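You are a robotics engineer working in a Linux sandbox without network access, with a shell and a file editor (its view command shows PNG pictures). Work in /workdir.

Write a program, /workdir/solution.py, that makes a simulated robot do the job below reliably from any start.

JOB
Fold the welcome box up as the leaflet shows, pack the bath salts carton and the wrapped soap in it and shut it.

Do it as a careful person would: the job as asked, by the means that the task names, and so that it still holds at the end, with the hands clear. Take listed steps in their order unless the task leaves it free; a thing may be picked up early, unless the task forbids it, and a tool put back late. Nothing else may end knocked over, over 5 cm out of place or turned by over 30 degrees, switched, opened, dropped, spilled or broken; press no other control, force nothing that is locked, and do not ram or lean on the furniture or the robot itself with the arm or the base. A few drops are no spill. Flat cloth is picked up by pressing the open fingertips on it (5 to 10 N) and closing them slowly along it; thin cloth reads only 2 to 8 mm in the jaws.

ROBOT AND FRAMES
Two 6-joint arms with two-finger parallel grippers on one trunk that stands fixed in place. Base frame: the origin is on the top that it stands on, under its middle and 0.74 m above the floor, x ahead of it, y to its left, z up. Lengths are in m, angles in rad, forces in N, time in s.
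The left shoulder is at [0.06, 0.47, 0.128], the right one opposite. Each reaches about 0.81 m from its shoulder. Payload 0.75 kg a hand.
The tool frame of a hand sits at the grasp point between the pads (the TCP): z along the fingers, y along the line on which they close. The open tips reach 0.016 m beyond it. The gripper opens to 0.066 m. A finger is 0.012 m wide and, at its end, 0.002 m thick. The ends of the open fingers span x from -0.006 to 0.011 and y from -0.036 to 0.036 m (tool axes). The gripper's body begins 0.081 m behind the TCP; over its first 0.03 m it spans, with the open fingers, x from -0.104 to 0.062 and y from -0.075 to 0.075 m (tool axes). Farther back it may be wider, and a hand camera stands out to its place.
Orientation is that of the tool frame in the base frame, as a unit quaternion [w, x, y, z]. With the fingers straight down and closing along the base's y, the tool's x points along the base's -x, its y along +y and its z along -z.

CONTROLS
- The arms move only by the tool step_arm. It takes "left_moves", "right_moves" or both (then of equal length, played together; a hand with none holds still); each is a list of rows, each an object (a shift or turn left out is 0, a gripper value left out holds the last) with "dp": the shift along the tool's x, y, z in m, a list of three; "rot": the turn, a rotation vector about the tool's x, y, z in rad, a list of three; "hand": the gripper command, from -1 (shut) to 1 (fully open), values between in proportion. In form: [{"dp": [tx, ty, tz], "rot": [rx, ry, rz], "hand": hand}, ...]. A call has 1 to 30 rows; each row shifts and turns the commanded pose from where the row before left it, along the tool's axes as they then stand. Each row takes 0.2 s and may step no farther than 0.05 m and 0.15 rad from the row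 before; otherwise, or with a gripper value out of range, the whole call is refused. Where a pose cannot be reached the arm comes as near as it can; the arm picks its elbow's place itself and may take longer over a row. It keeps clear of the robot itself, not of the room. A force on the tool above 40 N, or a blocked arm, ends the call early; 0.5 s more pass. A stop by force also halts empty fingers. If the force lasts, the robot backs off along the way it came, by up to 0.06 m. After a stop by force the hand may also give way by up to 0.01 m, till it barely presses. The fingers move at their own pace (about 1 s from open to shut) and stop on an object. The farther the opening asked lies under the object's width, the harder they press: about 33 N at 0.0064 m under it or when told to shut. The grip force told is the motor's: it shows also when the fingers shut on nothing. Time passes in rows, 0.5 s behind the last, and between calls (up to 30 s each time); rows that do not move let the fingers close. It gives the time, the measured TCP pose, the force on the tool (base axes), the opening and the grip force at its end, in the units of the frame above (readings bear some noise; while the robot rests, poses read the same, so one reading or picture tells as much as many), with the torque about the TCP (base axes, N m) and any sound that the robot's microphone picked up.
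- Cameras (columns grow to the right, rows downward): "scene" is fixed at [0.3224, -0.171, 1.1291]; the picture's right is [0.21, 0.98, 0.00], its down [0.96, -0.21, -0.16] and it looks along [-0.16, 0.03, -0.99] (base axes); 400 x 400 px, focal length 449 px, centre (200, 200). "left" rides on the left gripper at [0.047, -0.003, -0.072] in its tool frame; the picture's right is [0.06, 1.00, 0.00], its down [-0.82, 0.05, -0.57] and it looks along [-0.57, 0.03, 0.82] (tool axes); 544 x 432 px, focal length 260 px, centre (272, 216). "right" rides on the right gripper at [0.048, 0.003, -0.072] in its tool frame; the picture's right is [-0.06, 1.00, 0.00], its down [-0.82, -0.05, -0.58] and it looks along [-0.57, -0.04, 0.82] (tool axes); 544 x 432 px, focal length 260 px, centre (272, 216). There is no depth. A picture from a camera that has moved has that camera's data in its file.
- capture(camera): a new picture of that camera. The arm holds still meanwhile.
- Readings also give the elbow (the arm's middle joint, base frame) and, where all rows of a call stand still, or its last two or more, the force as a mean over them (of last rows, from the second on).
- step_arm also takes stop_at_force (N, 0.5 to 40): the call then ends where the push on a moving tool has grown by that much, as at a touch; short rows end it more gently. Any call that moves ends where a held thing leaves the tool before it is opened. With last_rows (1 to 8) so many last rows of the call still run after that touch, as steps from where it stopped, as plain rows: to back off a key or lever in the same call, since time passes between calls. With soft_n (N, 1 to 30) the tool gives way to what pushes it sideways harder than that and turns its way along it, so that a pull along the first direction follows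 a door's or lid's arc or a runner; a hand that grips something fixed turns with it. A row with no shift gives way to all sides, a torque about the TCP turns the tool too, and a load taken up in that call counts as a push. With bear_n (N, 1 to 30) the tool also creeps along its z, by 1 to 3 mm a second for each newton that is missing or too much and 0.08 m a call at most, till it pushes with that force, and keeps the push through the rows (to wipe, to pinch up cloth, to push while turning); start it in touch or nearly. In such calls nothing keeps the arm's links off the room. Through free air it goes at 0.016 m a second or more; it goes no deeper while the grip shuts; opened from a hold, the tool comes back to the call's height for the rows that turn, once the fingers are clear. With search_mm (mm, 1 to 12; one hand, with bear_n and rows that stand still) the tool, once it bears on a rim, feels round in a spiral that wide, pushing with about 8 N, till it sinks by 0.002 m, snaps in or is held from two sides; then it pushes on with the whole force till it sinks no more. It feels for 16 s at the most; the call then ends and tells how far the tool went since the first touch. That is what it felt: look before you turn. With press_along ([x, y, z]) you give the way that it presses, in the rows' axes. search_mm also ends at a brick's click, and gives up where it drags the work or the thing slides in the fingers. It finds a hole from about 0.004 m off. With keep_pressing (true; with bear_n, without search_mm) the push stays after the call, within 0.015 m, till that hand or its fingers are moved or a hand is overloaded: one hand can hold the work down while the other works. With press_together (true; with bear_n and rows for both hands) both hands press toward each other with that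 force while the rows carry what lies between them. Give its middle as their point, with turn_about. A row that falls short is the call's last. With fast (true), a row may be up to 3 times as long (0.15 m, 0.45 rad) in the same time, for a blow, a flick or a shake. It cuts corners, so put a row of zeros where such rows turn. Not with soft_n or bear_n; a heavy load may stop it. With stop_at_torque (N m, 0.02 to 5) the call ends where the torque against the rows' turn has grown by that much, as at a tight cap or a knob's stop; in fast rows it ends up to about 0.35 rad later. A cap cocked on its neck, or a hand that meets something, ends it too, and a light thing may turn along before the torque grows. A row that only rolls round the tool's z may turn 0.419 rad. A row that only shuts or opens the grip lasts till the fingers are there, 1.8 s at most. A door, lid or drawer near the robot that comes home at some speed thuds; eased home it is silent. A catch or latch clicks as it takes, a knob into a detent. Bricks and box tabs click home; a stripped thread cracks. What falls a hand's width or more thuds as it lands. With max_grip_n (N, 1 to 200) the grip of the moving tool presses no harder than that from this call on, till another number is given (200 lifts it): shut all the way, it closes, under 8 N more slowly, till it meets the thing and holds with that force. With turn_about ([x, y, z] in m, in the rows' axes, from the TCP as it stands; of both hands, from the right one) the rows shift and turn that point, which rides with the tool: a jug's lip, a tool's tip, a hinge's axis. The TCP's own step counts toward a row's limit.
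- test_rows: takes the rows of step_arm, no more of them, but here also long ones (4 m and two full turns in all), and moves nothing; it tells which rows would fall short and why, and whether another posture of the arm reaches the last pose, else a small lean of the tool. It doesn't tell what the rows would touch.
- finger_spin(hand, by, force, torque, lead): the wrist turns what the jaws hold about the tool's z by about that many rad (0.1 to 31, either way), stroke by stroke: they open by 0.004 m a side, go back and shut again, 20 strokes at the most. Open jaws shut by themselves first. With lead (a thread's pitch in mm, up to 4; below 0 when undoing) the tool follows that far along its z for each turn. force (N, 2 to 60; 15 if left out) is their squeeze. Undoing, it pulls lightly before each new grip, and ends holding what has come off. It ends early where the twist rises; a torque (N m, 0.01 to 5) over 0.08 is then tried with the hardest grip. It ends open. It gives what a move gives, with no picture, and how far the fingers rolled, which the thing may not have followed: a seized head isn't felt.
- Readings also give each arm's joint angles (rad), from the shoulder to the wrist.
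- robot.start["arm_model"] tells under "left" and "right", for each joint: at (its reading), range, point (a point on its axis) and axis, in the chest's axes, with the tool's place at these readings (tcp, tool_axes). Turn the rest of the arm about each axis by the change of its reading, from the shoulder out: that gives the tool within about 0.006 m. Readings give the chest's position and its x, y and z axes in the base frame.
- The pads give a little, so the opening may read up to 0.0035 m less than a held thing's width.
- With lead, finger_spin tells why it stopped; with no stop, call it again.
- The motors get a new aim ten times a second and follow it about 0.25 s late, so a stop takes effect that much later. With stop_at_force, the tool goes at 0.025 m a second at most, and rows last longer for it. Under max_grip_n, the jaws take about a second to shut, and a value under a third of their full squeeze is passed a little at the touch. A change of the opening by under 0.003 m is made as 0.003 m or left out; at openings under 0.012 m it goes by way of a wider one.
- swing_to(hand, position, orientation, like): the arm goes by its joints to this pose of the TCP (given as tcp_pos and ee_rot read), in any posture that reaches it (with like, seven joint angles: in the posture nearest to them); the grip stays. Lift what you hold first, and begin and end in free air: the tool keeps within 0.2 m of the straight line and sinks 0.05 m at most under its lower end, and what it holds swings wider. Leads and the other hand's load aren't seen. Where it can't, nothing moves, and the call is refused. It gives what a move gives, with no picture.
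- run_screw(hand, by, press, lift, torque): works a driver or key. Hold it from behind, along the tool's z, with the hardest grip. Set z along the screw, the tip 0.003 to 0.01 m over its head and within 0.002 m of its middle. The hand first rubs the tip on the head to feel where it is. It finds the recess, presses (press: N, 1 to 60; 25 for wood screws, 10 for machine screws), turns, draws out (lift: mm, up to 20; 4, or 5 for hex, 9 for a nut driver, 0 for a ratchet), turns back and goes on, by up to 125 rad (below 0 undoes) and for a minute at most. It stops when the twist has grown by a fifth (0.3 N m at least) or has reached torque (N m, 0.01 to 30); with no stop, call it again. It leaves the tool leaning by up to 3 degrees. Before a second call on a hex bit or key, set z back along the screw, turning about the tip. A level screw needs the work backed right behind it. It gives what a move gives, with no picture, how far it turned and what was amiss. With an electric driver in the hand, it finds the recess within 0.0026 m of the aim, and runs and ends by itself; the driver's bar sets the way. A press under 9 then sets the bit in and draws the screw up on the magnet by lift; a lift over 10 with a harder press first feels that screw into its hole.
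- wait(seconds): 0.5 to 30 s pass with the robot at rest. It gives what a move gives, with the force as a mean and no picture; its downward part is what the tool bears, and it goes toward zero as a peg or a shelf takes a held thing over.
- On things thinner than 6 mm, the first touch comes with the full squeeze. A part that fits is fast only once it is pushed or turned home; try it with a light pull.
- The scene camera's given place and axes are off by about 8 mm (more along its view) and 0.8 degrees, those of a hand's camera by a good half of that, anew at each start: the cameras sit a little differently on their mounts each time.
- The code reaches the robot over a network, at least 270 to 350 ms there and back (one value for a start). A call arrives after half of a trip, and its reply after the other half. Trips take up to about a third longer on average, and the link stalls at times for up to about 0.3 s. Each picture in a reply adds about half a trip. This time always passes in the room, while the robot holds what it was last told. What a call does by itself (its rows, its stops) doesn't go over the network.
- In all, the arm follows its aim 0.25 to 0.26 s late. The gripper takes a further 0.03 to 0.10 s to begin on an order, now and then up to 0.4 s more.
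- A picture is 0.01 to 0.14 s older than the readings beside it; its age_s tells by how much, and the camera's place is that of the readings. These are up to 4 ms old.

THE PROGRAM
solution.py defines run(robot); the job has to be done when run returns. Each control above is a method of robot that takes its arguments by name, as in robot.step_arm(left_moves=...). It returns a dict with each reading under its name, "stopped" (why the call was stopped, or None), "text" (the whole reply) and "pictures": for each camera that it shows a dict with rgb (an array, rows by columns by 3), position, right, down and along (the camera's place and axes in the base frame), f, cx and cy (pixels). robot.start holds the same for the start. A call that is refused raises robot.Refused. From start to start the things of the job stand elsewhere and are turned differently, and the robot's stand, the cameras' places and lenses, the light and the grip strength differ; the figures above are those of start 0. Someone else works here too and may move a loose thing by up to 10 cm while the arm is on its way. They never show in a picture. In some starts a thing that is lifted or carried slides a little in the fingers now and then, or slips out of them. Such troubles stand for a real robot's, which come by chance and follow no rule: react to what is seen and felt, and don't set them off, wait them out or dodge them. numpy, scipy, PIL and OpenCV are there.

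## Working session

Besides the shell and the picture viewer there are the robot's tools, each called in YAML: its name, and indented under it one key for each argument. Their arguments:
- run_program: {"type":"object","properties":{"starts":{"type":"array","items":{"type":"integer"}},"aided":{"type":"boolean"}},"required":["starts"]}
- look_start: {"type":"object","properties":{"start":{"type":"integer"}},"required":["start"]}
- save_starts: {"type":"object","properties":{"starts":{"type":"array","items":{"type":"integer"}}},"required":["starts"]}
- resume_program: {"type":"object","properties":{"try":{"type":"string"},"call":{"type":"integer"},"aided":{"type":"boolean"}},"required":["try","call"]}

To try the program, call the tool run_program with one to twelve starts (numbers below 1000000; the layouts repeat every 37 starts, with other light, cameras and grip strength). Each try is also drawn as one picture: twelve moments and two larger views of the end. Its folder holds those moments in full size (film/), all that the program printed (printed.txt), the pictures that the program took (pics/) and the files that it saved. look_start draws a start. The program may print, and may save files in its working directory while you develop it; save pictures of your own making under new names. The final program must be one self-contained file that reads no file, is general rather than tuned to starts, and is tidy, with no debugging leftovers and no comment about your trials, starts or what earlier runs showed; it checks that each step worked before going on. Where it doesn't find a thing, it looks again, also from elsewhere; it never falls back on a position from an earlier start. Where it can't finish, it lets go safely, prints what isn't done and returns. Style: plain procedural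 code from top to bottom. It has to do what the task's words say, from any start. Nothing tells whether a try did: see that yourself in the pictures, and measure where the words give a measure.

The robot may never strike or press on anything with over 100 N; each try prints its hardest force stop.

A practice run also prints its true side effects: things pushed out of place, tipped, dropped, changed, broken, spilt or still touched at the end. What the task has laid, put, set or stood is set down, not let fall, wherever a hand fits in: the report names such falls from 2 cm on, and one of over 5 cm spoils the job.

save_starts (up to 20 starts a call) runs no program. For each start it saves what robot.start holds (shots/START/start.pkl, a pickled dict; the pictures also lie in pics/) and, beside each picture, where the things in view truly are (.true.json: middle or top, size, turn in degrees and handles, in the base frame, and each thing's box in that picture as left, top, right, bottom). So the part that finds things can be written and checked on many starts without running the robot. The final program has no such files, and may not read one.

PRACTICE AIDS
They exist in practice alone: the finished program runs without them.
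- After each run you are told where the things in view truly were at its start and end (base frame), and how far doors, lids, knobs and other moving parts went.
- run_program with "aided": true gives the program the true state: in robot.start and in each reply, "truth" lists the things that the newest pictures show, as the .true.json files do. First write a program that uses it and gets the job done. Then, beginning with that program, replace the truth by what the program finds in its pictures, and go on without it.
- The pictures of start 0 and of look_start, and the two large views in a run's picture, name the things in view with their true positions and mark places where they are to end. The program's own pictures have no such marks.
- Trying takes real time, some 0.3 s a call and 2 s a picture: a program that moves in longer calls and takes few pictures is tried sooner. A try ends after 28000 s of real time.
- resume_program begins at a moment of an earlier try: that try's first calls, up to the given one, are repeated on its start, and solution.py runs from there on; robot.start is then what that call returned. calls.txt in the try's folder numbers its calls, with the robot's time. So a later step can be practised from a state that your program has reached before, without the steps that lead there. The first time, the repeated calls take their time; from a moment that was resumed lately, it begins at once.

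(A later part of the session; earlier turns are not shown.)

run_program:
  starts: [0,4,12,15,6,11,21,36]
  aided: true

```text
start 0: the program ran to its end; ended at 751 s after 579 calls; force stops 0; side effects: none; picture: runs/096_start0/film.png
truly, at the start (base frame, m): welcome box middle [0.183, -0.03, 0.001], turned 121.0 degrees; bath salts carton middle [0.207, -0.296, 0.009], turned -178.0 degrees; welcome box inside top [0.18, -0.032, 0.002], turned 121.0 degrees; wrapped soap middle [0.03, -0.296, 0.009], turned -167.0 degrees; welcome box left inner wall middle [0.272, -0.181, 0.001], turned to 0.0 degrees (shut 90.0, open 0.0); welcome box left wall top middle [0.257, -0.155, 0.001], turned to 0.0 degrees (shut 90.0, open 0.0)
truly, at the end (base frame, m): welcome box middle [0.183, -0.02, 0.001], turned 123.0 degrees; bath salts carton middle [0.239, -0.24, 0.01], turned -177.0 degrees; welcome box inside top [0.179, -0.022, 0.002], turned 123.0 degrees; wrapped soap middle [0.251, -0.355, 0.009], turned -86.0 degrees; welcome box right front ear middle [0.193, 0.116, 0.001], turned to 0.0 degrees (shut 90.0, open 0.0); welcome box left front ear middle [0.311, -0.065, 0.001], turned to 0.0 degrees (shut 90.0, open 0.0); welcome box left wall top middle [0.262, -0.141, 0.001], turned to -0.1 degrees (shut 90.0, open 0.0); welcome box right wall top middle [0.103, 0.102, 0.001], turned to -0.0 degrees (shut 90.0, open 0.0); welcome box left inner wall middle [0.279, -0.167, 0.001], turned to -0.1 degrees (shut 90.0, open 0.0); welcome box right inner wall middle [0.086, 0.127, 0.001], turned to -0.0 degrees (shut 90.0, open 0.0); welcome box left outer wall middle [0.245, -0.116, 0.001], turned to 0.1 degrees (shut 90.0, open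 0.0); welcome box right outer wall middle [0.12, 0.076, 0.001], turned to 0.0 degrees (shut 90.0, open 0.0); welcome box front wall middle [0.253, 0.026, 0.001], turned to 0.0 degrees (shut 90.0, open 0.0); welcome box left back ear middle [0.172, -0.156, 0.001], turned to 0.0 degrees (shut 90.0, open 0.0); welcome box right back ear middle [0.054, 0.025, 0.001], turned to 0.0 degrees (shut 90.0, open 0.0); welcome box back wall middle [0.112, -0.066, 0.001], turned to 0.0 degrees (shut 90.0, open 0.0)
truly, parts that move: welcome box left inner wall turns from 90 (shut) to 0 (open) degrees: 0 at the start, -0.1 to 0 on the way, -0.1 at the end; welcome box left wall top turns from 90 (shut) to 0 (open) degrees: 0 at the start, -0.1 to 0 on the way, -0.1 at the end; welcome box right front ear turns from 90 (shut) to 0 (open) degrees: -0 at the start, -0 to -0 on the way, 0 at the end; welcome box right inner wall turns from 90 (shut) to 0 (open) degrees: 0 at the start, 0 to 0 on the way, -0 at the end; welcome box right wall top turns from 90 (shut) to 0 (open) degrees: 0 at the start, 0 to 0 on the way, -0 at the end; welcome box right outer wall turns from 90 (shut) to 0 (open) degrees: -0 at the start, -0 to -0 on the way, 0 at the end; welcome box front wall turns from 90 (shut) to 0 (open) degrees: 0 at the start, 0 to 0 on the way, 0 at the end; welcome box left back ear turns from 90 (shut) to 0 (open) degrees: 0 at the start, 0 to 0 on the way, 0 at the end

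start 4: the program ran to its end; ended at 711 s after 557 calls; force stops 1, the hardest at 40 N; side effects: none; picture: runs/096_start4/film.png
truly, at the start (base frame, m): welcome box middle [0.295, 0.079, 0.001], turned 103.0 degrees; bath salts carton middle [0.171, -0.272, 0.009], turned 99.0 degrees; welcome box inside top [0.291, 0.078, 0.002], turned 103.0 degrees; wrapped soap middle [0.032, -0.105, 0.009], turned 119.0 degrees; welcome box front wall middle [0.377, 0.098, 0.001], turned to 0.0 degrees (shut 90.0, open 0.0); welcome box left inner wall middle [0.335, -0.092, 0.001], turned to 0.0 degrees (shut 90.0, open 0.0); welcome box left front ear middle [0.401, -0.007, 0.001], turned to -0.0 degrees (shut 90.0, open 0.0); welcome box left wall top middle [0.328, -0.062, 0.001], turned to 0.0 degrees (shut 90.0, open 0.0); welcome box left outer wall middle [0.321, -0.032, 0.001], turned to -0.0 degrees (shut 90.0, open 0.0); welcome box back wall middle [0.213, 0.06, 0.001], turned to -0.0 degrees (shut 90.0, open 0.0); welcome box left back ear middle [0.239, -0.045, 0.001], turned to 0.0 degrees (shut 90.0, open 0.0); welcome box right front ear middle [0.352, 0.203, 0.001], turned to -0.0 degrees (shut 90.0, open 0.0); welcome box right outer wall middle [0.269, 0.191, 0.001], turned to -0.0 degrees (shut 90.0, open 0.0); welcome box right wall top middle [0.262, 0.221, 0.001], turned to 0.0 degrees (shut 90.0, open 0.0); welcome box right back ear middle [0.19, 0.166, 0.001], turned to 0.0 degrees (shut 90.0, open 0.0); welcome box left lid wing middle [0.152, -0.056, 0.001], turned to 0.0 degrees (shut 90.0, open 0.0)
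truly, at the end (base frame, m): welcome box middle [0.295, 0.079, 0.001], turned 103.0 degrees; bath salts carton middle [0.17, -0.17, 0.009], turned 96.0 degrees; welcome box inside top [0.291, 0.078, 0.002], turned 103.0 degrees; wrapped soap middle [0.059, -0.196, 0.009], turned 149.0 degrees; welcome box right front ear middle [0.352, 0.203, 0.001], turned to -0.0 degrees (shut 90.0, open 0.0); welcome box left inner wall middle [0.335, -0.092, 0.001], turned to 0.0 degrees (shut 90.0, open 0.0); welcome box left wall top middle [0.328, -0.062, 0.001], turned to 0.0 degrees (shut 90.0, open 0.0); welcome box left outer wall middle [0.321, -0.032, 0.001], turned to -0.0 degrees (shut 90.0, open 0.0); welcome box left front ear middle [0.401, -0.007, 0.001], turned to -0.0 degrees (shut 90.0, open 0.0); welcome box right wall top middle [0.262, 0.221, 0.001], turned to 0.0 degrees (shut 90.0, open 0.0); welcome box right inner wall middle [0.256, 0.25, 0.001], turned to 0.0 degrees (shut 90.0, open 0.0); welcome box right outer wall middle [0.269, 0.191, 0.001], turned to -0.0 degrees (shut 90.0, open 0.0); welcome box left back ear middle [0.239, -0.045, 0.001], turned to 0.0 degrees (shut 90.0, open 0.0); welcome box front wall middle [0.377, 0.098, 0.001], turned to 0.0 degrees (shut 90.0, open 0.0); welcome box right back ear middle [0.19, 0.166, 0.001], turned to 0.0 degrees (shut 90.0, open 0.0); welcome box back wall middle [0.213, 0.06, 0.001], turned to -0.0 degrees (shut 90.0, open 0.0)
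truly, parts that move: welcome box front wall turns from 90 (shut) to 0 (open) degrees: 0 at the start, 0 to 0 on the way, 0 at the end; welcome box left inner wall turns from 90 (shut) to 0 (open) degrees: 0 at the start, 0 to 0 on the way, 0 at the end; welcome box left front ear turns from 90 (shut) to 0 (open) degrees: -0 at the start, -0 to -0 on the way, -0 at the end; welcome box left wall top turns from 90 (shut) to 0 (open) degrees: 0 at the start, 0 to 0 on the way, 0 at the end; welcome box left outer wall turns from 90 (shut) to 0 (open) degrees: -0 at the start, -0 to -0 on the way, -0 at the end; welcome box back wall turns from 90 (shut) to 0 (open) degrees: -0 at the start, -0 to -0 on the way, -0 at the end; welcome box left back ear turns from 90 (shut) to 0 (open) degrees: 0 at the start, 0 to 0 on the way, 0 at the end; welcome box right front ear turns from 90 (shut) to 0 (open) degrees: -0 at the start, -0 to -0 on the way, -0 at the end
room round the items: no room for the left hand
room round the items: no room for the left hand
room round the items: no room for the left hand
room round the items: no room for the left hand
room round the items: no room for the left hand
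room round the items: no room for the left hand
room round the items: no room for the left hand
room round the items: stopped in row 3 (right hand): the force on the tool passed its limit at 40 N (the readings are from after the stop); the commanded pose is now the measured one

start 12: the program ran to its end; ended at 578 s after 434 calls; force stops 0; side effects: none; picture: runs/096_start12/film.png
truly, at the start (base frame, m): welcome box middle [0.215, 0.034, 0.001], turned 98.0 degrees; bath salts carton middle [0.115, -0.314, 0.009], turned -32.0 degrees; welcome box inside top [0.212, 0.034, 0.002], turned 98.0 degrees; wrapped soap middle [0.015, -0.176, 0.009], turned -127.0 degrees; welcome box left inner wall middle [0.24, -0.14, 0.001], turned to 0.0 degrees (shut 90.0, open 0.0); welcome box left wall top middle [0.236, -0.11, 0.001], turned to 0.0 degrees (shut 90.0, open 0.0); welcome box left outer wall middle [0.231, -0.079, 0.001], turned to -0.0 degrees (shut 90.0, open 0.0); welcome box right inner wall middle [0.191, 0.208, 0.001], turned to 0.0 degrees (shut 90.0, open 0.0); welcome box left front ear middle [0.313, -0.061, 0.001], turned to -0.0 degrees (shut 90.0, open 0.0); welcome box right front ear middle [0.283, 0.153, 0.001], turned to -0.0 degrees (shut 90.0, open 0.0); welcome box left back ear middle [0.148, -0.084, 0.001], turned to 0.0 degrees (shut 90.0, open 0.0); welcome box right wall top middle [0.195, 0.178, 0.001], turned to 0.0 degrees (shut 90.0, open 0.0)
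truly, at the end (base frame, m): welcome box middle [0.215, 0.034, 0.001], turned 98.0 degrees; bath salts carton middle [-0.001, -0.227, 0.009], turned -31.0 degrees; welcome box inside top [0.212, 0.034, 0.002], turned 98.0 degrees; wrapped soap middle [-0.115, -0.277, 0.009], turned 99.0 degrees; welcome box right front ear middle [0.283, 0.153, 0.001], turned to -0.0 degrees (shut 90.0, open 0.0); welcome box left front ear middle [0.313, -0.061, 0.001], turned to -0.0 degrees (shut 90.0, open 0.0); welcome box right wall top middle [0.195, 0.178, 0.001], turned to 0.0 degrees (shut 90.0, open 0.0); welcome box left wall top middle [0.236, -0.11, 0.001], turned to 0.0 degrees (shut 90.0, open 0.0); welcome box right inner wall middle [0.191, 0.208, 0.001], turned to 0.0 degrees (shut 90.0, open 0.0); welcome box left inner wall middle [0.24, -0.14, 0.001], turned to 0.0 degrees (shut 90.0, open 0.0); welcome box right outer wall middle [0.2, 0.148, 0.001], turned to -0.0 degrees (shut 90.0, open 0.0); welcome box left outer wall middle [0.231, -0.079, 0.001], turned to -0.0 degrees (shut 90.0, open 0.0); welcome box front wall middle [0.299, 0.046, 0.001], turned to 0.0 degrees (shut 90.0, open 0.0); welcome box right back ear middle [0.118, 0.13, 0.001], turned to 0.0 degrees (shut 90.0, open 0.0); welcome box left back ear middle [0.148, -0.084, 0.001], turned to 0.0 degrees (shut 90.0, open 0.0); welcome box back wall middle [0.132, 0.023, 0.001], turned to -0.0 degrees (shut 90.0, open 0.0)
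truly, parts that move: welcome box left inner wall turns from 90 (shut) to 0 (open) degrees: 0 at the start, 0 to 0 on the way, 0 at the end; welcome box left wall top turns from 90 (shut) to 0 (open) degrees: 0 at the start, 0 to 0 on the way, 0 at the end; welcome box left outer wall turns from 90 (shut) to 0 (open) degrees: -0 at the start, -0 to -0 on the way, -0 at the end; welcome box right inner wall turns from 90 (shut) to 0 (open) degrees: 0 at the start, 0 to 0 on the way, 0 at the end; welcome box left front ear turns from 90 (shut) to 0 (open) degrees: -0 at the start, -0 to -0 on the way, -0 at the end; welcome box right front ear turns from 90 (shut) to 0 (open) degrees: -0 at the start, -0 to -0 on the way, -0 at the end; welcome box left back ear turns from 90 (shut) to 0 (open) degrees: 0 at the start, 0 to 0 on the way, 0 at the end; welcome box right wall top turns from 90 (shut) to 0 (open) degrees: 0 at the start, 0 to 0 on the way, 0 at the end
room round the items: the right arm falls short

start 15: the program ran to its end; ended at 1231 s after 1002 calls; force stops 0; side effects: none; picture: runs/096_start15/film.png
truly, at the start (base frame, m): welcome box middle [0.226, 0.029, 0.001], turned 79.0 degrees; bath salts carton middle [0.13, -0.264, 0.009], turned 49.0 degrees; welcome box inside top [0.222, 0.03, 0.002], turned 79.0 degrees; wrapped soap middle [0.008, -0.21, 0.009], turned 26.0 degrees; welcome box front wall middle [0.309, 0.014, 0.001], turned to 0.0 degrees (shut 90.0, open 0.0); welcome box right front ear middle [0.328, 0.12, 0.001], turned to -0.0 degrees (shut 90.0, open 0.0); welcome box left front ear middle [0.287, -0.092, 0.001], turned to -0.0 degrees (shut 90.0, open 0.0); welcome box right outer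 wall middle [0.247, 0.142, 0.001], turned to -0.0 degrees (shut 90.0, open 0.0); welcome box left outer wall middle [0.205, -0.083, 0.001], turned to -0.0 degrees (shut 90.0, open 0.0); welcome box back wall middle [0.143, 0.045, 0.001], turned to -0.0 degrees (shut 90.0, open 0.0); welcome box right wall top middle [0.253, 0.172, 0.001], turned to 0.0 degrees (shut 90.0, open 0.0); welcome box left wall top middle [0.199, -0.114, 0.001], turned to 0.0 degrees (shut 90.0, open 0.0); welcome box right inner wall middle [0.259, 0.202, 0.001], turned to 0.0 degrees (shut 90.0, open 0.0); welcome box right back ear middle [0.165, 0.151, 0.001], turned to 0.0 degrees (shut 90.0, open 0.0); welcome box left back ear middle [0.124, -0.062, 0.001], turned to 0.0 degrees (shut 90.0, open 0.0); welcome box left inner wall middle [0.193, -0.143, 0.001], turned to 0.0 degrees (shut 90.0, open 0.0)
truly, at the end (base frame, m): welcome box middle [0.226, 0.031, 0.001], turned 80.0 degrees; welcome box inside top [0.222, 0.032, 0.002], turned 80.0 degrees; wrapped soap middle [0.302, -0.264, 0.026], turned 156.0 degrees; welcome box left front ear middle [0.288, -0.09, 0.001], turned to -0.0 degrees (shut 90.0, open 0.0); welcome box right front ear middle [0.327, 0.122, 0.001], turned to 0.0 degrees (shut 90.0, open 0.0); welcome box left wall top middle [0.2, -0.112, 0.001], turned to -0.0 degrees (shut 90.0, open 0.0); welcome box left inner wall middle [0.195, -0.142, 0.001], turned to -0.0 degrees (shut 90.0, open 0.0); welcome box right wall top middle [0.253, 0.174, 0.001], turned to -0.0 degrees (shut 90.0, open 0.0); welcome box right inner wall middle [0.258, 0.204, 0.001], turned to -0.0 degrees (shut 90.0, open 0.0); welcome box left outer wall middle [0.206, -0.082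, 0.001], turned to 0.0 degrees (shut 90.0, open 0.0); welcome box right outer wall middle [0.247, 0.143, 0.001], turned to 0.0 degrees (shut 90.0, open 0.0); welcome box front wall middle [0.309, 0.016, 0.001], turned to 0.0 degrees (shut 90.0, open 0.0); welcome box left back ear middle [0.125, -0.06, 0.001], turned to 0.0 degrees (shut 90.0, open 0.0); welcome box right back ear middle [0.164, 0.152, 0.001], turned to 0.0 degrees (shut 90.0, open 0.0); welcome box back wall middle [0.143, 0.046, 0.001], turned to -0.0 degrees (shut 90.0, open 0.0); welcome box left lid wing middle [0.042, -0.036, 0.001], turned to 0.0 degrees (shut 90.0, open 0.0)
truly, parts that move: welcome box front wall turns from 90 (shut) to 0 (open) degrees: 0 at the start, 0 to 0 on the way, 0 at the end; welcome box right front ear turns from 90 (shut) to 0 (open) degrees: -0 at the start, -0 to -0 on the way, 0 at the end; welcome box left front ear turns from 90 (shut) to 0 (open) degrees: -0 at the start, -0 to -0 on the way, -0 at the end; welcome box right outer wall turns from 90 (shut) to 0 (open) degrees: -0 at the start, -0 to -0 on the way, 0 at the end; welcome box left outer wall turns from 90 (shut) to 0 (open) degrees: -0 at the start, -0 to -0 on the way, 0 at the end; welcome box back wall turns from 90 (shut) to 0 (open) degrees: -0 at the start, -0 to -0 on the way, -0 at the end; welcome box right wall top turns from 90 (shut) to 0 (open) degrees: 0 at the start, 0 to 0 on the way, -0 at the end; welcome box left wall top turns from 90 (shut) to 0 (open) degrees: 0 at the start, 0 to 0 on the way, -0 at the end

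start 6: the program ran to its end; ended at 790 s after 608 calls; force stops 0; side effects: none; picture: runs/096_start6/film.png
truly, at the start (base frame, m): welcome box middle [0.126, -0.129, 0.001], turned -76.0 degrees; bath salts carton middle [0.247, 0.272, 0.009], turned 2.0 degrees; welcome box inside top [0.13, -0.128, 0.002], turned -76.0 degrees; wrapped soap middle [0.353, 0.119, 0.009], turned -94.0 degrees; leaflet middle [0.501, -0.212, 0.133], turned -94.0 degrees; welcome box right lid wing middle [0.314, -0.185, 0.001], turned to 0.0 degrees (shut 90.0, open 0.0); welcome box tuck flap middle [0.367, -0.071, 0.001], turned to -0.0 degrees (shut 90.0, open 0.0); welcome box lid middle [0.289, -0.089, 0.001], turned to -0.0 degrees (shut 90.0, open 0.0); welcome box left lid wing middle [0.268, 0.007, 0.001], turned to 0.0 degrees (shut 90.0, open 0.0); welcome box right back ear middle [0.232, -0.214, 0.001], turned to 0.0 degrees (shut 90.0, open 0.0); guest shampoo miniature middle [0.44, 0.3, 0.028], turned 171.0 degrees; welcome box back wall middle [0.208, -0.109, 0.001], turned to -0.0 degrees (shut 90.0, open 0.0); welcome box left back ear middle [0.181, -0.004, 0.001], turned to 0.0 degrees (shut 90.0, open 0.0); welcome box right outer wall middle [0.153, -0.24, 0.001], turned to -0.0 degrees (shut 90.0, open 0.0); welcome box right wall top middle [0.16, -0.27, 0.001], turned to 0.0 degrees (shut 90.0, open 0.0); welcome box right inner wall middle [0.167, -0.299, 0.001], turned to 0.0 degrees (shut 90.0, open 0.0)
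truly, at the end (base frame, m): welcome box middle [0.126, -0.129, 0.001], turned -76.0 degrees; bath salts carton middle [0.053, 0.115, 0.009], turned -1.0 degrees; welcome box inside top [0.13, -0.128, 0.002], turned -76.0 degrees; wrapped soap middle [0.067, 0.096, 0.026], turned -71.0 degrees; welcome box left inner wall middle [0.085, 0.042, 0.001], turned to 0.0 degrees (shut 90.0, open 0.0); welcome box left wall top middle [0.092, 0.013, 0.001], turned to 0.0 degrees (shut 90.0, open 0.0); welcome box right back ear middle [0.232, -0.214, 0.001], turned to 0.0 degrees (shut 90.0, open 0.0); welcome box right inner wall middle [0.167, -0.299, 0.001], turned to 0.0 degrees (shut 90.0, open 0.0); welcome box right wall top middle [0.16, -0.27, 0.001], turned to 0.0 degrees (shut 90.0, open 0.0); welcome box left outer wall middle [0.099, -0.017, 0.001], turned to -0.0 degrees (shut 90.0, open 0.0); welcome box right outer wall middle [0.153, -0.24, 0.001], turned to -0.0 degrees (shut 90.0, open 0.0); welcome box left front ear middle [0.02, -0.043, 0.001], turned to -0.0 degrees (shut 90.0, open 0.0); welcome box left back ear middle [0.181, -0.004, 0.001], turned to 0.0 degrees (shut 90.0, open 0.0); welcome box right lid wing middle [0.314, -0.185, 0.001], turned to 0.0 degrees (shut 90.0, open 0.0); welcome box right front ear middle [0.071, -0.253, 0.001], turned to -0.0 degrees (shut 90.0, open 0.0); welcome box back wall middle [0.208, -0.109, 0.001], turned to -0.0 degrees (shut 90.0, open 0.0)
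truly, parts that move: welcome box right lid wing turns from 90 (shut) to 0 (open) degrees: 0 at the start, 0 to 0 on the way, 0 at the end; welcome box tuck flap turns from 90 (shut) to 0 (open) degrees: -0 at the start, -0 to -0 on the way, -0 at the end; welcome box lid turns from 90 (shut) to 0 (open) degrees: -0 at the start, -0 to -0 on the way, -0 at the end; welcome box left lid wing turns from 90 (shut) to 0 (open) degrees: 0 at the start, 0 to 0 on the way, 0 at the end; welcome box right back ear turns from 90 (shut) to 0 (open) degrees: 0 at the start, 0 to 0 on the way, 0 at the end; welcome box back wall turns from 90 (shut) to 0 (open) degrees: -0 at the start, -0 to -0 on the way, -0 at the end; welcome box left back ear turns from 90 (shut) to 0 (open) degrees: 0 at the start, 0 to 0 on the way, 0 at the end; welcome box right outer wall turns from 90 (shut) to 0 (open) degrees: -0 at the start, -0 to -0 on the way, -0 at the end
room round the items: no room to pick up the wrapped soap

start 11: the program ran to its end; ended at 1701 s after 1255 calls; force stops 0; side effects: none; picture: runs/096_start11/film.png
truly, at the start (base frame, m): welcome box middle [0.079, -0.207, 0.001], turned -118.0 degrees; bath salts carton middle [0.186, 0.243, 0.009], turned -24.0 degrees; welcome box inside top [0.082, -0.209, 0.002], turned -118.0 degrees; wrapped soap middle [0.348, 0.073, 0.009], turned 5.0 degrees; guest shampoo miniature middle [0.44, 0.25, 0.028], turned 171.0 degrees; welcome box left inner wall middle [0.162, -0.052, 0.001], turned to 0.0 degrees (shut 90.0, open 0.0); welcome box tuck flap middle [0.298, -0.324, 0.001], turned to -0.0 degrees (shut 90.0, open 0.0); leaflet middle [0.522, -0.223, 0.133], turned -86.0 degrees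; welcome box left lid wing middle [0.275, -0.2, 0.001], turned to 0.0 degrees (shut 90.0, open 0.0); welcome box lid middle [0.227, -0.286, 0.001], turned to -0.0 degrees (shut 90.0, open 0.0); welcome box left wall top middle [0.148, -0.079, 0.001], turned to 0.0 degrees (shut 90.0, open 0.0); welcome box left back ear middle [0.203, -0.151, 0.001], turned to 0.0 degrees (shut 90.0, open 0.0); welcome box left outer wall middle [0.133, -0.106, 0.001], turned to -0.0 degrees (shut 90.0, open 0.0); welcome box back wall middle [0.153, -0.247, 0.001], turned to -0.0 degrees (shut 90.0, open 0.0); welcome box right lid wing middle [0.182, -0.374, 0.001], turned to 0.0 degrees (shut 90.0, open 0.0); welcome box right back ear middle [0.101, -0.341, 0.001], turned to 0.0 degrees (shut 90.0, open 0.0)
truly, at the end (base frame, m): welcome box middle [0.079, -0.207, 0.001], turned -118.0 degrees; bath salts carton middle [0.179, 0.315, 0.009], turned -23.0 degrees; welcome box inside top [0.082, -0.209, 0.002], turned -118.0 degrees; wrapped soap middle [0.102, 0.217, 0.009], turned -47.0 degrees; welcome box right front ear middle [-0.045, -0.263, 0.001], turned to -0.0 degrees (shut 90.0, open 0.0); welcome box left inner wall middle [0.162, -0.052, 0.001], turned to 0.0 degrees (shut 90.0, open 0.0); welcome box left wall top middle [0.148, -0.079, 0.001], turned to 0.0 degrees (shut 90.0, open 0.0); welcome box left outer wall middle [0.133, -0.106, 0.001], turned to -0.0 degrees (shut 90.0, open 0.0); welcome box left front ear middle [0.057, -0.072, 0.001], turned to -0.0 degrees (shut 90.0, open 0.0); welcome box right wall top middle [0.01, -0.335, 0.001], turned to 0.0 degrees (shut 90.0, open 0.0); welcome box right inner wall middle [-0.004, -0.362, 0.001], turned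 to 0.0 degrees (shut 90.0, open 0.0); welcome box right outer wall middle [0.025, -0.308, 0.001], turned to -0.0 degrees (shut 90.0, open 0.0); welcome box left back ear middle [0.203, -0.151, 0.001], turned to 0.0 degrees (shut 90.0, open 0.0); welcome box front wall middle [0.005, -0.167, 0.001], turned to 0.0 degrees (shut 90.0, open 0.0); welcome box right back ear middle [0.101, -0.341, 0.001], turned to 0.0 degrees (shut 90.0, open 0.0); welcome box back wall middle [0.153, -0.247, 0.001], turned to -0.0 degrees (shut 90.0, open 0.0)
truly, parts that move: welcome box left inner wall turns from 90 (shut) to 0 (open) degrees: 0 at the start, 0 to 0 on the way, 0 at the end; welcome box tuck flap turns from 90 (shut) to 0 (open) degrees: -0 at the start, -0 to -0 on the way, -0 at the end; welcome box left lid wing turns from 90 (shut) to 0 (open) degrees: 0 at the start, 0 to 0 on the way, 0 at the end; welcome box lid turns from 90 (shut) to 0 (open) degrees: -0 at the start, -0 to -0 on the way, -0 at the end; welcome box left wall top turns from 90 (shut) to 0 (open) degrees: 0 at the start, 0 to 0 on the way, 0 at the end; welcome box left back ear turns from 90 (shut) to 0 (open) degrees: 0 at the start, 0 to 0 on the way, 0 at the end; welcome box left outer wall turns from 90 (shut) to 0 (open) degrees: -0 at the start, -0 to -0 on the way, -0 at the end; welcome box back wall turns from 90 (shut) to 0 (open) degrees: -0 at the start, -0 to -0 on the way, -0 at the end
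room round the items: no room to pick up the wrapped soap

start 21: the program ran to its end; ended at 1502 s after 1172 calls; force stops 0; side effects: none; picture: runs/096_start21/film.png
truly, at the start (base frame, m): welcome box middle [0.067, -0.164, 0.001], turned -119.0 degrees; bath salts carton middle [0.151, 0.249, 0.009], turned 121.0 degrees; welcome box inside top [0.071, -0.166, 0.002], turned -119.0 degrees; wrapped soap middle [0.328, 0.15, 0.009], turned -42.0 degrees; welcome box left lid wing middle [0.264, -0.16, 0.001], turned to 0.0 degrees (shut 90.0, open 0.0); guest shampoo miniature middle [0.44, 0.25, 0.028], turned 171.0 degrees; welcome box tuck flap middle [0.285, -0.284, 0.001], turned to -0.0 degrees (shut 90.0, open 0.0); welcome box lid middle [0.214, -0.245, 0.001], turned to -0.0 degrees (shut 90.0, open 0.0); welcome box left back ear middle [0.192, -0.11, 0.001], turned to 0.0 degrees (shut 90.0, open 0.0); welcome box left inner wall middle [0.152, -0.011, 0.001], turned to 0.0 degrees (shut 90.0, open 0.0); leaflet middle [0.528, -0.262, 0.133], turned -91.0 degrees; welcome box left wall top middle [0.137, -0.037, 0.001], turned to 0.0 degrees (shut 90.0, open 0.0); welcome box back wall middle [0.141, -0.205, 0.001], turned to -0.0 degrees (shut 90.0, open 0.0); welcome box left outer wall middle [0.123, -0.064, 0.001], turned to -0.0 degrees (shut 90.0, open 0.0); welcome box right lid wing middle [0.168, -0.333, 0.001], turned to 0.0 degrees (shut 90.0, open 0.0); welcome box right back ear middle [0.088, -0.299, 0.001], turned to 0.0 degrees (shut 90.0, open 0.0)
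truly, at the end (base frame, m): welcome box middle [0.067, -0.164, 0.001], turned -119.0 degrees; bath salts carton middle [0.102, 0.299, 0.009], turned 120.0 degrees; welcome box inside top [0.071, -0.166, 0.002], turned -119.0 degrees; wrapped soap middle [0.098, 0.268, 0.026], turned 38.0 degrees; welcome box right front ear middle [-0.057, -0.219, 0.001], turned to -0.0 degrees (shut 90.0, open 0.0); welcome box right wall top middle [-0.003, -0.292, 0.001], turned to 0.0 degrees (shut 90.0, open 0.0); welcome box right inner wall middle [-0.017, -0.318, 0.001], turned to 0.0 degrees (shut 90.0, open 0.0); welcome box right outer wall middle [0.012, -0.265, 0.001], turned to -0.0 degrees (shut 90.0, open 0.0); welcome box left front ear middle [0.047, -0.03, 0.001], turned to -0.0 degrees (shut 90.0, open 0.0); welcome box front wall middle [-0.006, -0.124, 0.001], turned to 0.0 degrees (shut 90.0, open 0.0); welcome box left inner wall middle [0.152, -0.011, 0.001], turned to 0.0 degrees (shut 90.0, open 0.0); welcome box left wall top middle [0.137, -0.037, 0.001], turned to 0.0 degrees (shut 90.0, open 0.0); welcome box right back ear middle [0.088, -0.299, 0.001], turned to 0.0 degrees (shut 90.0, open 0.0); welcome box left outer wall middle [0.123, -0.064, 0.001], turned to -0.0 degrees (shut 90.0, open 0.0); welcome box back wall middle [0.141, -0.205, 0.001], turned to -0.0 degrees (shut 90.0, open 0.0); welcome box left back ear middle [0.192, -0.11, 0.001], turned to 0.0 degrees (shut 90.0, open 0.0)
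truly, parts that move: welcome box left lid wing turns from 90 (shut) to 0 (open) degrees: 0 at the start, 0 to 0 on the way, 0 at the end; welcome box tuck flap turns from 90 (shut) to 0 (open) degrees: -0 at the start, -0 to -0 on the way, -0 at the end; welcome box lid turns from 90 (shut) to 0 (open) degrees: -0 at the start, -0 to -0 on the way, -0 at the end; welcome box left back ear turns from 90 (shut) to 0 (open) degrees: 0 at the start, 0 to 0 on the way, 0 at the end; welcome box left inner wall turns from 90 (shut) to 0 (open) degrees: 0 at the start, 0 to 0 on the way, 0 at the end; welcome box left wall top turns from 90 (shut) to 0 (open) degrees: 0 at the start, 0 to 0 on the way, 0 at the end; welcome box back wall turns from 90 (shut) to 0 (open) degrees: -0 at the start, -0 to -0 on the way, -0 at the end; welcome box left outer wall turns from 90 (shut) to 0 (open) degrees: -0 at the start, -0 to -0 on the way, -0 at the end

start 36: the program ran to its end; ended at 954 s after 793 calls; force stops 1, the hardest at 40 N; side effects: none; picture: runs/096_start36/film.png
truly, at the start (base frame, m): welcome box middle [0.095, -0.209, 0.001], turned -73.0 degrees; bath salts carton middle [0.349, 0.031, 0.009], turned -178.0 degrees; welcome box inside top [0.099, -0.208, 0.002], turned -73.0 degrees; wrapped soap middle [0.305, 0.173, 0.009], turned -46.0 degrees; welcome box left lid wing middle [0.228, -0.065, 0.001], turned to 0.0 degrees (shut 90.0, open 0.0); welcome box tuck flap middle [0.332, -0.136, 0.001], turned to -0.0 degrees (shut 90.0, open 0.0); welcome box lid middle [0.256, -0.16, 0.001], turned to -0.0 degrees (shut 90.0, open 0.0); welcome box left back ear middle [0.143, -0.081, 0.001], turned to 0.0 degrees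 (shut 90.0, open 0.0); welcome box back wall middle [0.176, -0.184, 0.001], turned to -0.0 degrees (shut 90.0, open 0.0); leaflet middle [0.504, -0.237, 0.133], turned -94.0 degrees; welcome box right lid wing middle [0.286, -0.253, 0.001], turned to 0.0 degrees (shut 90.0, open 0.0); welcome box left wall top middle [0.053, -0.07, 0.001], turned to 0.0 degrees (shut 90.0, open 0.0); welcome box left inner wall middle [0.044, -0.041, 0.001], turned to 0.0 degrees (shut 90.0, open 0.0); welcome box left outer wall middle [0.062, -0.099, 0.001], turned to -0.0 degrees (shut 90.0, open 0.0); welcome box right back ear middle [0.206, -0.288, 0.001], turned to 0.0 degrees (shut 90.0, open 0.0); guest shampoo miniature middle [0.44, 0.25, 0.028], turned 171.0 degrees
truly, at the end (base frame, m): welcome box middle [0.077, -0.227, 0.001], turned -74.0 degrees; bath salts carton middle [0.137, 0.052, 0.009], turned -171.0 degrees; welcome box inside top [0.081, -0.226, 0.002], turned -74.0 degrees; wrapped soap middle [0.236, 0.007, 0.009], turned -92.0 degrees; welcome box right inner wall middle [0.124, -0.396, 0.001], turned to 0.0 degrees (shut 90.0, open 0.0); welcome box right wall top middle [0.116, -0.367, 0.001], turned to 0.0 degrees (shut 90.0, open 0.0); welcome box right back ear middle [0.186, -0.308, 0.001], turned to 0.0 degrees (shut 90.0, open 0.0); welcome box right outer wall middle [0.108, -0.337, 0.001], turned to -0.0 degrees (shut 90.0, open 0.0); welcome box right lid wing middle [0.267, -0.276, 0.001], turned to 0.0 degrees (shut 90.0, open 0.0); welcome box right front ear middle [0.026, -0.353, 0.001], turned to 0.0 degrees (shut 90.0, open 0.0); welcome box back wall middle [0.158, -0.204, 0.001], turned to -0.0 degrees (shut 90.0, open 0.0);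 welcome box lid middle [0.238, -0.181, 0.001], turned to 0.0 degrees (shut 90.0, open 0.0); welcome box front wall middle [-0.004, -0.25, 0.001], turned to 0.0 degrees (shut 90.0, open 0.0); welcome box tuck flap middle [0.316, -0.16, 0.001], turned to 0.0 degrees (shut 90.0, open 0.0); leaflet middle [0.504, -0.237, 0.133], turned -94.0 degrees; guest shampoo miniature middle [0.44, 0.25, 0.028], turned 171.0 degrees
truly, parts that move: welcome box left lid wing turns from 90 (shut) to 0 (open) degrees: 0 at the start, 0 to 0 on the way, 0 at the end; welcome box tuck flap turns from 90 (shut) to 0 (open) degrees: -0 at the start, -0 to -0 on the way, 0 at the end; welcome box lid turns from 90 (shut) to 0 (open) degrees: -0 at the start, -0 to -0 on the way, 0 at the end; welcome box left back ear turns from 90 (shut) to 0 (open) degrees: 0 at the start, 0 to 0 on the way, 0 at the end; welcome box back wall turns from 90 (shut) to 0 (open) degrees: -0 at the start, -0 to -0 on the way, -0 at the end; welcome box right lid wing turns from 90 (shut) to 0 (open) degrees: 0 at the start, 0 to 0 on the way, 0 at the end; welcome box left wall top turns from 90 (shut) to 0 (open) degrees: 0 at the start, 0 to 0 on the way, 0 at the end; welcome box left inner wall turns from 90 (shut) to 0 (open) degrees: 0 at the start, 0 to 0 on the way, 0 at the end
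room round the items: stopped in row 5 (right hand): the force on the tool passed its limit at 40 N (the readings are from after the stop); the commanded pose is now the measured one
room round the items: no room to pick up the wrapped soap
```

```bash
cd /workdir; for d in runs/096*; do echo "== $d"; grep -E "STACK|items  ?b|PRINT|setup|UNKNOWN|Error" $d/log.txt | sed -E 's/^[0-9]+ +//;s/items +//' | uniq | cut -c1-90 | head -19; done
```

```text
== runs/096_start0
STACK [ -4.  22. -62.]
setup the right arm falls short
b(207,-296,9,-178)~(210,-293) w(30,-296,9,-167)~?
b(207,-296,9,-178)~(210,-293) w(30,-296,9,-167)~(31,-297)
STACK [-22.  43.  83.]
b(207,-296,9,-178)~(210,-293) w(185,-247,20,-97)~?
#3 room round the bath salts carton t=191 cpu=22 p44
b(207,-296,9,-178)~(210,-293) w(185,-247,20,-97)~(186,-247)
b(274,-294,9,-178)~(279,-292) w(225,-238,19,-49)~(241,-286)
#5 room round the bath salts carton t=298 cpu=27 p54
b(208,-295,9,-178)~(211,-294) w(186,-236,18,-95)~(186,-285)
b(265,-259,9,-178)~(271,-258) w(214,-214,20,-60)~(210,-216)
#7 room round the bath salts carton t=405 cpu=33 p64
b(265,-260,9,-177)~(271,-258) w(213,-214,19,-60)~(209,-215)
b(268,-329,9,-177)~(276,-328) w(213,-218,9,-63)~(209,-215)
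STACK [-23.   0.  83.]
b(268,-329,9,-177)~(276,-328) w(250,-332,26,-89)~?
#10 room round the bath salts carton t=506 cpu=41 p80
b(268,-329,9,-177)~(276,-328) w(250,-332,26,-89)~(250,-339)
== runs/096_start11
STACK [-13. -23. -51.]
b(186,243,9,-24)~(186,243) w(168,229,26,104)~?
#1 room round the bath salts carton t=142 cpu=18 p33
b(186,243,9,-24)~(186,243) w(168,229,26,104)~(169,229)
b(187,242,9,-24)~? w(171,226,26,104)~(169,229)
b(187,242,9,-24)~(185,242) w(171,226,26,104)~(169,229)
b(195,257,9,-23)~? w(180,241,26,104)~(179,249)
#5 room round the bath salts carton t=331 cpu=28 p55
b(195,257,9,-23)~(192,256) w(180,241,26,104)~(179,249)
b(180,266,9,-23)~? w(165,251,26,105)~(179,249)
b(180,266,9,-23)~(179,265) w(165,251,26,105)~(179,249)
b(180,266,9,-23)~? w(163,246,27,106)~(181,236)
#9 room round the bath salts carton t=507 cpu=38 p77
b(180,266,9,-23)~(179,267) w(163,246,27,106)~(181,236)
b(179,272,9,-23)~? w(152,228,19,123)~(150,227)
b(179,272,9,-23)~(178,275) w(152,228,19,123)~(150,227)
b(179,273,9,-23)~? w(152,229,19,123)~(151,226)
#13 room round the bath salts carton t=704 cpu=48 p99
b(179,273,9,-23)~(178,275) w(152,229,19,123)~(151,226)
== runs/096_start12
STACK [ 2. 20. 63.]
b(115,-314,9,-32)~(117,-314) w(130,-298,26,-148)~?
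#1 room round the bath salts carton t=139 cpu=16 p33
b(115,-314,9,-32)~(117,-314) w(130,-298,26,-148)~(126,-300)
b(117,-315,9,-32)~(116,-315) w(171,-310,23,-138)~(175,-314)
#3 room round the bath salts carton t=250 cpu=20 p43
b(116,-314,9,-31)~(116,-315) w(185,-300,19,-142)~(183,-303)
b(54,-288,9,-31)~(52,-289) w(161,-291,9,-168)~(161,-290)
STACK [-18.  40.  73.]
b(54,-288,9,-31)~(52,-289) w(59,-244,22,-137)~?
#6 room round the bath salts carton t=351 cpu=24 p59
b(54,-288,9,-31)~(52,-289) w(59,-244,22,-137)~(56,-244)
PRINT room round the items: the right arm falls short do_job draw_out drag move 
#7 room round the bath salts carton t=403 cpu=26 p64
b(5,-293,9,-31)~(4,-295) w(37,-234,18,-169)~(37,-235)
b(-55,-268,9,-32)~(-61,-269) w(31,-231,9,-176)~(37,-235)
STACK [-44. -32. -47.]
b(-55,-268,9,-32)~(-61,-269) w(-119,-277,19,98)~?
#10 room round the bath salts carton t=523 cpu=31 p80
== runs/096_start15
STACK [16. 16. 35.]
b(130,-264,9,49)~(128,-263) w(129,-242,26,84)~?
#1 room round the bath salts carton t=142 cpu=16 p33
b(130,-264,9,49)~(128,-263) w(129,-242,26,84)~(123,-245)
b(128,-265,9,49)~(129,-262) w(98,-278,26,82)~(88,-283)
#3 room round the bath salts carton t=250 cpu=20 p43
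b(130,-267,9,50)~(129,-262) w(103,-302,26,88)~(95,-312)
b(172,-216,9,50)~(175,-209) w(102,-303,9,86)~(95,-312)
STACK [  4.  11. -69.]
b(172,-216,9,50)~(175,-209) w(168,-201,26,162)~?
#6 room round the bath salts carton t=347 cpu=25 p59
b(172,-216,9,50)~(175,-209) w(168,-201,26,162)~(163,-204)
b(129,-266,9,49)~(129,-262) w(125,-252,26,161)~(115,-254)
#8 room round the bath salts carton t=446 cpu=28 p69
b(129,-266,9,49)~(129,-262) w(122,-249,26,162)~(113,-251)
b(193,-278,9,50)~(198,-275) w(187,-261,26,162)~(182,-307)
#10 room round the bath salts carton t=550 cpu=31 p79
b(151,-328,9,49)~(151,-326) w(145,-311,26,162)~(138,-314)
b(214,-340,9,50)~? w(209,-323,26,162)~(187,-352)
== runs/096_start21
STACK [ 21. -13. -85.]
b(151,249,9,121)~(153,247) w(153,223,26,35)~?
#1 room round the bath salts carton t=136 cpu=18 p33
b(151,249,9,121)~(153,247) w(153,223,26,35)~(161,221)
b(152,248,9,121)~(157,245) w(153,219,26,36)~(161,221)
#3 room round the bath salts carton t=252 cpu=23 p43
b(121,188,9,121)~(123,186) w(122,159,26,36)~(127,160)
b(121,188,9,121)~(124,186) w(121,160,26,36)~(127,160)
#5 room round the bath salts carton t=378 cpu=29 p53
b(129,189,9,122)~(124,186) w(131,161,26,37)~(139,160)
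b(129,189,9,122)~(133,187) w(130,161,26,37)~(139,160)
#7 room round the bath salts carton t=503 cpu=34 p63
b(187,224,9,123)~(190,221) w(189,196,26,38)~(199,196)
b(188,222,9,123)~(191,219) w(188,193,26,38)~(199,196)
STACK [  8.  32. -85.]
setup the left hand came down on something at the wrapped soap
b(188,222,9,123)~(191,219) w(189,193,26,38)~?
#10 room round the bath salts carton t=603 cpu=41 p79
b(188,222,9,123)~(191,219) w(189,193,26,38)~(199,189)
== runs/096_start36
STACK [-37.  14.  25.]
b(349,31,9,-178)~(350,29) w(314,45,26,27)~?
#1 room round the bath salts carton t=133 cpu=18 p33
b(349,31,9,-178)~(350,29) w(314,45,26,27)~(314,51)
b(335,-11,9,179)~(336,-13) w(298,5,26,23)~(304,29)
PRINT room round the items: stopped in row 5 (right hand): the force on the tool passed it
#3 room round the bath salts carton t=231 cpu=23 p43
b(341,-28,9,-167)~(341,-30) w(301,2,20,14)~(305,3)
b(348,-38,9,-167)~(350,-38) w(299,3,9,15)~(305,3)
b(348,-38,9,-167)~(350,-38) w(288,68,9,14)~?
b(348,-38,9,-167)~(350,-38) w(288,68,9,14)~(287,68)
STACK [ 23. -11. -38.]
b(348,-38,9,-167)~(350,-38) w(375,-41,26,-22)~?
#8 room round the bath salts carton t=390 cpu=34 p70
b(348,-38,9,-167)~(350,-38) w(375,-41,26,-22)~(379,-35)
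b(357,-39,9,-168)~(357,-41) w(386,-43,26,-23)~(379,-35)
PRINT room round the items: no room to pick up the wrapped soap do_job draw_out 
#10 room round the bath salts carton t=447 cpu=39 p78
b(357,-39,9,-168)~(357,-41) w(386,-43,26,-23)~(379,-35)
== runs/096_start4
STACK [-12.  44.  60.]
b(171,-272,9,99)~(170,-271) w(214,-252,21,159)~?
#1 room round the bath salts carton t=151 cpu=17 p33
b(171,-272,9,99)~(170,-271) w(214,-252,21,159)~(213,-256)
b(106,-286,9,99)~(102,-286) w(215,-251,9,156)~(213,-256)
STACK [19. -5. 76.]
b(106,-286,9,99)~(102,-286) w(100,-305,26,175)~?
b(106,-286,9,99)~(102,-286) w(100,-305,26,175)~(80,-361)
PRINT room round the items: no room for the left hand do_job draw_out drag approach 
b(106,-286,9,99)~(102,-286) w(100,-305,26,175)~(80,-361)
PRINT room round the items: no room for the left hand do_job draw_out drag approach 
b(106,-286,9,99)~(102,-286) w(100,-305,26,175)~(80,-361)
PRINT room round the items: no room for the left hand do_job draw_out drag approach 
b(106,-286,9,99)~(102,-286) w(100,-305,26,175)~(80,-361)
PRINT room round the items: no room for the left hand do_job draw_out drag approach 
b(106,-286,9,99)~(102,-286) w(100,-305,26,175)~(80,-361)
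PRINT room round the items: no room for the left hand do_job draw_out drag approach 
b(106,-286,9,99)~(102,-286) w(100,-305,26,175)~(80,-361)
PRINT room round the items: no room for the left hand do_job draw_out drag approach 
== runs/096_start6
STACK [43. 20. 24.]
b(247,272,9,2)~(244,273) w(288,296,26,-153)~?
#1 room round the bath salts carton t=150 cpu=18 p33
b(247,272,9,2)~(244,273) w(288,296,26,-153)~(303,308)
b(181,259,9,2)~(176,257) w(222,283,26,-152)~?
b(181,259,9,2)~(176,257) w(222,283,26,-152)~(230,303)
b(167,245,9,-1)~(145,256) w(216,267,24,-135)~?
#5 room round the bath salts carton t=297 cpu=28 p55
b(167,245,9,-1)~(145,256) w(216,267,24,-135)~(216,278)
b(101,230,9,0)~(95,229) w(211,265,9,-134)~(216,278)
STACK [11. 18. 30.]
setup stopped in row 7 (left hand): the held thing left the tool; the commanded pose is no
b(101,230,9,0)~(95,229) w(184,269,9,-145)~?
b(101,230,9,0)~(95,229) w(184,269,9,-145)~(181,270)
STACK [ 21. -15. -69.]
b(101,230,9,0)~(95,229) w(118,213,26,-72)~?
#10 room round the bath salts carton t=441 cpu=36 p82
b(101,230,9,0)~(95,229) w(118,213,26,-72)~(118,234)
b(38,216,9,0)~(27,212) w(54,198,26,-72)~(30,247)
```

```bash
cd /workdir && cp -r src old/src_096 && diff old/src_095 src | cut -c1-140
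```

```text
diff old/src_095/motion.py src/motion.py
18c18
<          "table": (-1.0, 1.0), "clutter": np.zeros((0, 4)), "items": {}}
---
>          "table": (-1.0, 1.0), "clutter": np.zeros((0, 4)), "items": {}, "seated": set()}
diff old/src_095/steps.py src/steps.py
85c85
< def approach(hand, options, states, gap):
---
> def approach(hand, options, states, gap, things=None):
87c87
<     _, Q, label = plan(hand, options, states, gap)
---
>     _, Q, label = plan(hand, options, states, gap, things=things)
247,248c247,253
< def drag(spots, shifts):
<     """Press two shut fingertips on one of either hand's spots and draw them along by one of the (cost, shift), which it gives."""
---
> def raised_card():
>     card = box_points(world["box"], world["angles"])
>     return balls(card[card[:, 2] > 0.012])
> 
> 
> def drag(spots, shifts, soundings=0):
>     """Press shut fingertips on one of either hand's spots and draw them along by one of the (cost, shift), which it gives."""
250c255
<     for hand, (cost, shift), off, pushed in product(HANDS, shifts, (0, -35, 35, -70, 70), (0, 180)):
---
>     for hand, (cost, shift), off, pushed, lean in product(HANDS, shifts, (0, -35, 35, -70, 70), (0, 180), (35, 20)):
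252c257
<             T = leaning(spot, 1, 35, np.degrees(np.arctan2(shift[1], shift[0])) + side_of(hand) * off + pushed, 0, HEEL)
---
>             T = leaning(spot, 1, lean, np.degrees(np.arctan2(shift[1], shift[0])) + side_of(hand) * off + pushed, 0, HEEL)
254,255c259,261
<             ways[hand].append((cost + 0.05 * k + 0.005 * abs(off), poses, (T, world["box"][:3, :3] @ shift)))
<     hand = max(HANDS, key=lambda hand: plan(hand, ways[hand], [state()], NARROW, things=scenery())[0])
---
>             ways[hand].append((cost + 0.05 * k + 0.005 * abs(off) + 1.5 * (lean < 35), poses, (T, shift)))
>     fixed = np.r_[scenery(), raised_card()]
>     hand = max(HANDS, key=lambda hand: plan(hand, ways[hand], [state()], NARROW, things=fixed)[0])
257,260c263,267
<     T, shift = approach(hand, ways[hand], [state()], NARROW)
<     press_on(hand, world["box"] @ T, 13)
<     move(hand, [shifted(aim(hand), *shift)], 0.012)
<     return shift
---
>     T, shift = approach(hand, ways[hand], [state()], NARROW, np.r_[surroundings(hand), raised_card()])
>     met = feel_down(hand, soundings, 0.002, 6)
>     press_on(hand, shifted(aim(hand), z=0.003) if met else world["box"] @ T, 13)
>     move(hand, [shifted(aim(hand), *world["box"][:3, :3] @ shift)], 0.012)
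>     return world["box"][:3, :3] @ shift
596,597c603
< GAIN = 0.01
< TOP_FACE = np.array([(x, y, 0.5) for x in np.linspace(-0.5, 0.5, 9) for y in np.linspace(-0.5, 0.5, 6)])
---
> GRIP_ZONE = np.array([[(-0.026, -0.036, -0.05), (0.026, 0.036, 0.045)]])
659,668c665,666
< def room_beside(name, points):
<     """How far points round an item, in its own frame, are from the other item."""
<     places = balls(apply(world["items"][name], points))
<     others = {each: pose for each, pose in world["items"].items() if each != name}
<     return min((block_distance(pose, item_block(each), places) for each, pose in others.items()), default=1.0)
< 
< 
< def huddled(name):
<     """Whether an item lies on the table on or against the other one."""
<     return room_beside(name, TOP_FACE * ITEMS[name]) < 0.016 and not packed(name, 0.03)
---
> def finger_room(name, pose):
>     return block_distance(pose, GRIP_ZONE, np.r_[scenery(), item_balls(name), raised_card()])
671,677c669,673
< def grip_shift(name):
<     """From the item's middle to where the fingers pass the other item, or else stay above it."""
<     def room(along):
<         return min(room_beside(name, [(along + x, y, 0) for x in (-0.01, 0.01) for y in (-0.036, -0.025, 0.025, 0.036)]), 0.008)
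< 
<     along = max((0, -0.012, 0.012, -0.022, 0.022), key=lambda along: room(along) - 0.15 * abs(along))
<     return along, 0, 0.016 * (room(along) < -0.002)
---
> def hemmed(name):
>     """Whether an item that is still to be picked up touches the other one, or leaves the fingers no room."""
>     pose = world["items"][name]
>     apart = block_distance(pose, item_block(name), item_balls(name)) > 0.002
>     return name not in world["seated"] and not (apart and finger_room(name, pose) > 0)
681c677
<     """Draw an item that cannot be picked up where it lies toward the open table."""
---
>     """Draw an item that cannot be picked up where it lies toward more room."""
683,684c679,680
<     for heading in range(0, 360, 30):
<         shift = 0.07 * np.array([cos(heading), sin(heading), 0])
---
>     for heading, distance in product(range(0, 360, 30), (0.07, 0.022, 0.012)):
>         shift = distance * np.array([cos(heading), sin(heading), 0])
686,689c682,686
<         rooms = [block_distance(pose, item_block(name), things) for pose in lines([start, end], 0.012)]
<         if min(rooms) > min(rooms[0], 0.005) - 0.002 and rooms[-1] > rooms[0] + GAIN and inland(end[:3, 3]) > 0.06:
<             shifts.append((-20 * np.mean(rooms), shift))
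<     if not shifts or packed(name, 0.03):
---
>         rooms = [block_distance(pose, item_block(name) * [1, 1, 4], things) for pose in lines([start, end], 0.008)]
>         gain = finger_room(name, end) - finger_room(name, start)
>         if min(rooms) > min(rooms[0], 0.003) - 0.002 and gain > 0.003 and inland(end[:3, 3]) > 0.06:
>             shifts.append((-30 * gain - 10 * np.mean(rooms), shift))
>     if not shifts:
692,693c689
<     world["items"][name] = shifted(start, *drag(dict.fromkeys(HANDS, [top]), shifts))
<     raise Trouble("the %s had to be drawn out first" % name)
---
>     world["items"][name] = shifted(start, *drag(dict.fromkeys(HANDS, [top]), shifts, 21))
708a705
>             raise Trouble("the %s had to be drawn out first" % name)
716,719d712
<         for each in set(world["items"]) - {name}:
<             note_item(views, each)
<             if share(views[:1], each, apply(seen, TOP_FACE * size * [0.85, 0.85, 1])).mean() > 0.05:
<                 raise Trouble("the %s lies under the %s" % (name, each))
729d721
<     grasp = shifted(grasp, *grip_shift(name))
731a724
>     set_gap(hand, FULL_GAP if finger_room(name, seen) > 0.01 else size[1] + 0.009)
767,770d759
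< def part_items(name):
<     set_aside(name, world["items"][name], balls(box_points(world["box"], world["angles"]) * [1, 1, 0]))
< 
< 
802a792
>     world["seated"].discard(name)
804a795
>         world["seated"].add(name)
919,920c910,912
<     if any(map(huddled, world["items"])) and tries["items apart"] < 6:
<         return "items apart", list(ITEMS), part_items, (SOAP, SALTS)[tries["items apart"] % 2]
---
>     stuck = list(filter(hemmed, sorted(world["items"])))
>     if stuck and tries["room round the items"] < 7:
>         return "room round the items", stuck, draw_out, stuck[tries["room round the items"] % len(stuck)]
922c914,915
<         if tray and not packed(name, 0.006 * (tries[name + " packed"] - 1)):
---
>         laid = name in world["seated"] or tries[name + " packed"] > 4
>         if tray and not (laid and packed(name, 0.006 * (tries[name + " packed"] - 1))):
972a966
>             del tries[item + " found"]
diff old/src_095/vision.py src/vision.py
222c222
<     return np.dstack([np.where(masks[colour], 1, -np.maximum(masks["wood"], card)) * clear, clear])
---
>     return np.where(masks[colour][..., None], 1, np.dstack([-np.maximum(masks["wood"], card) * clear, clear]))
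```

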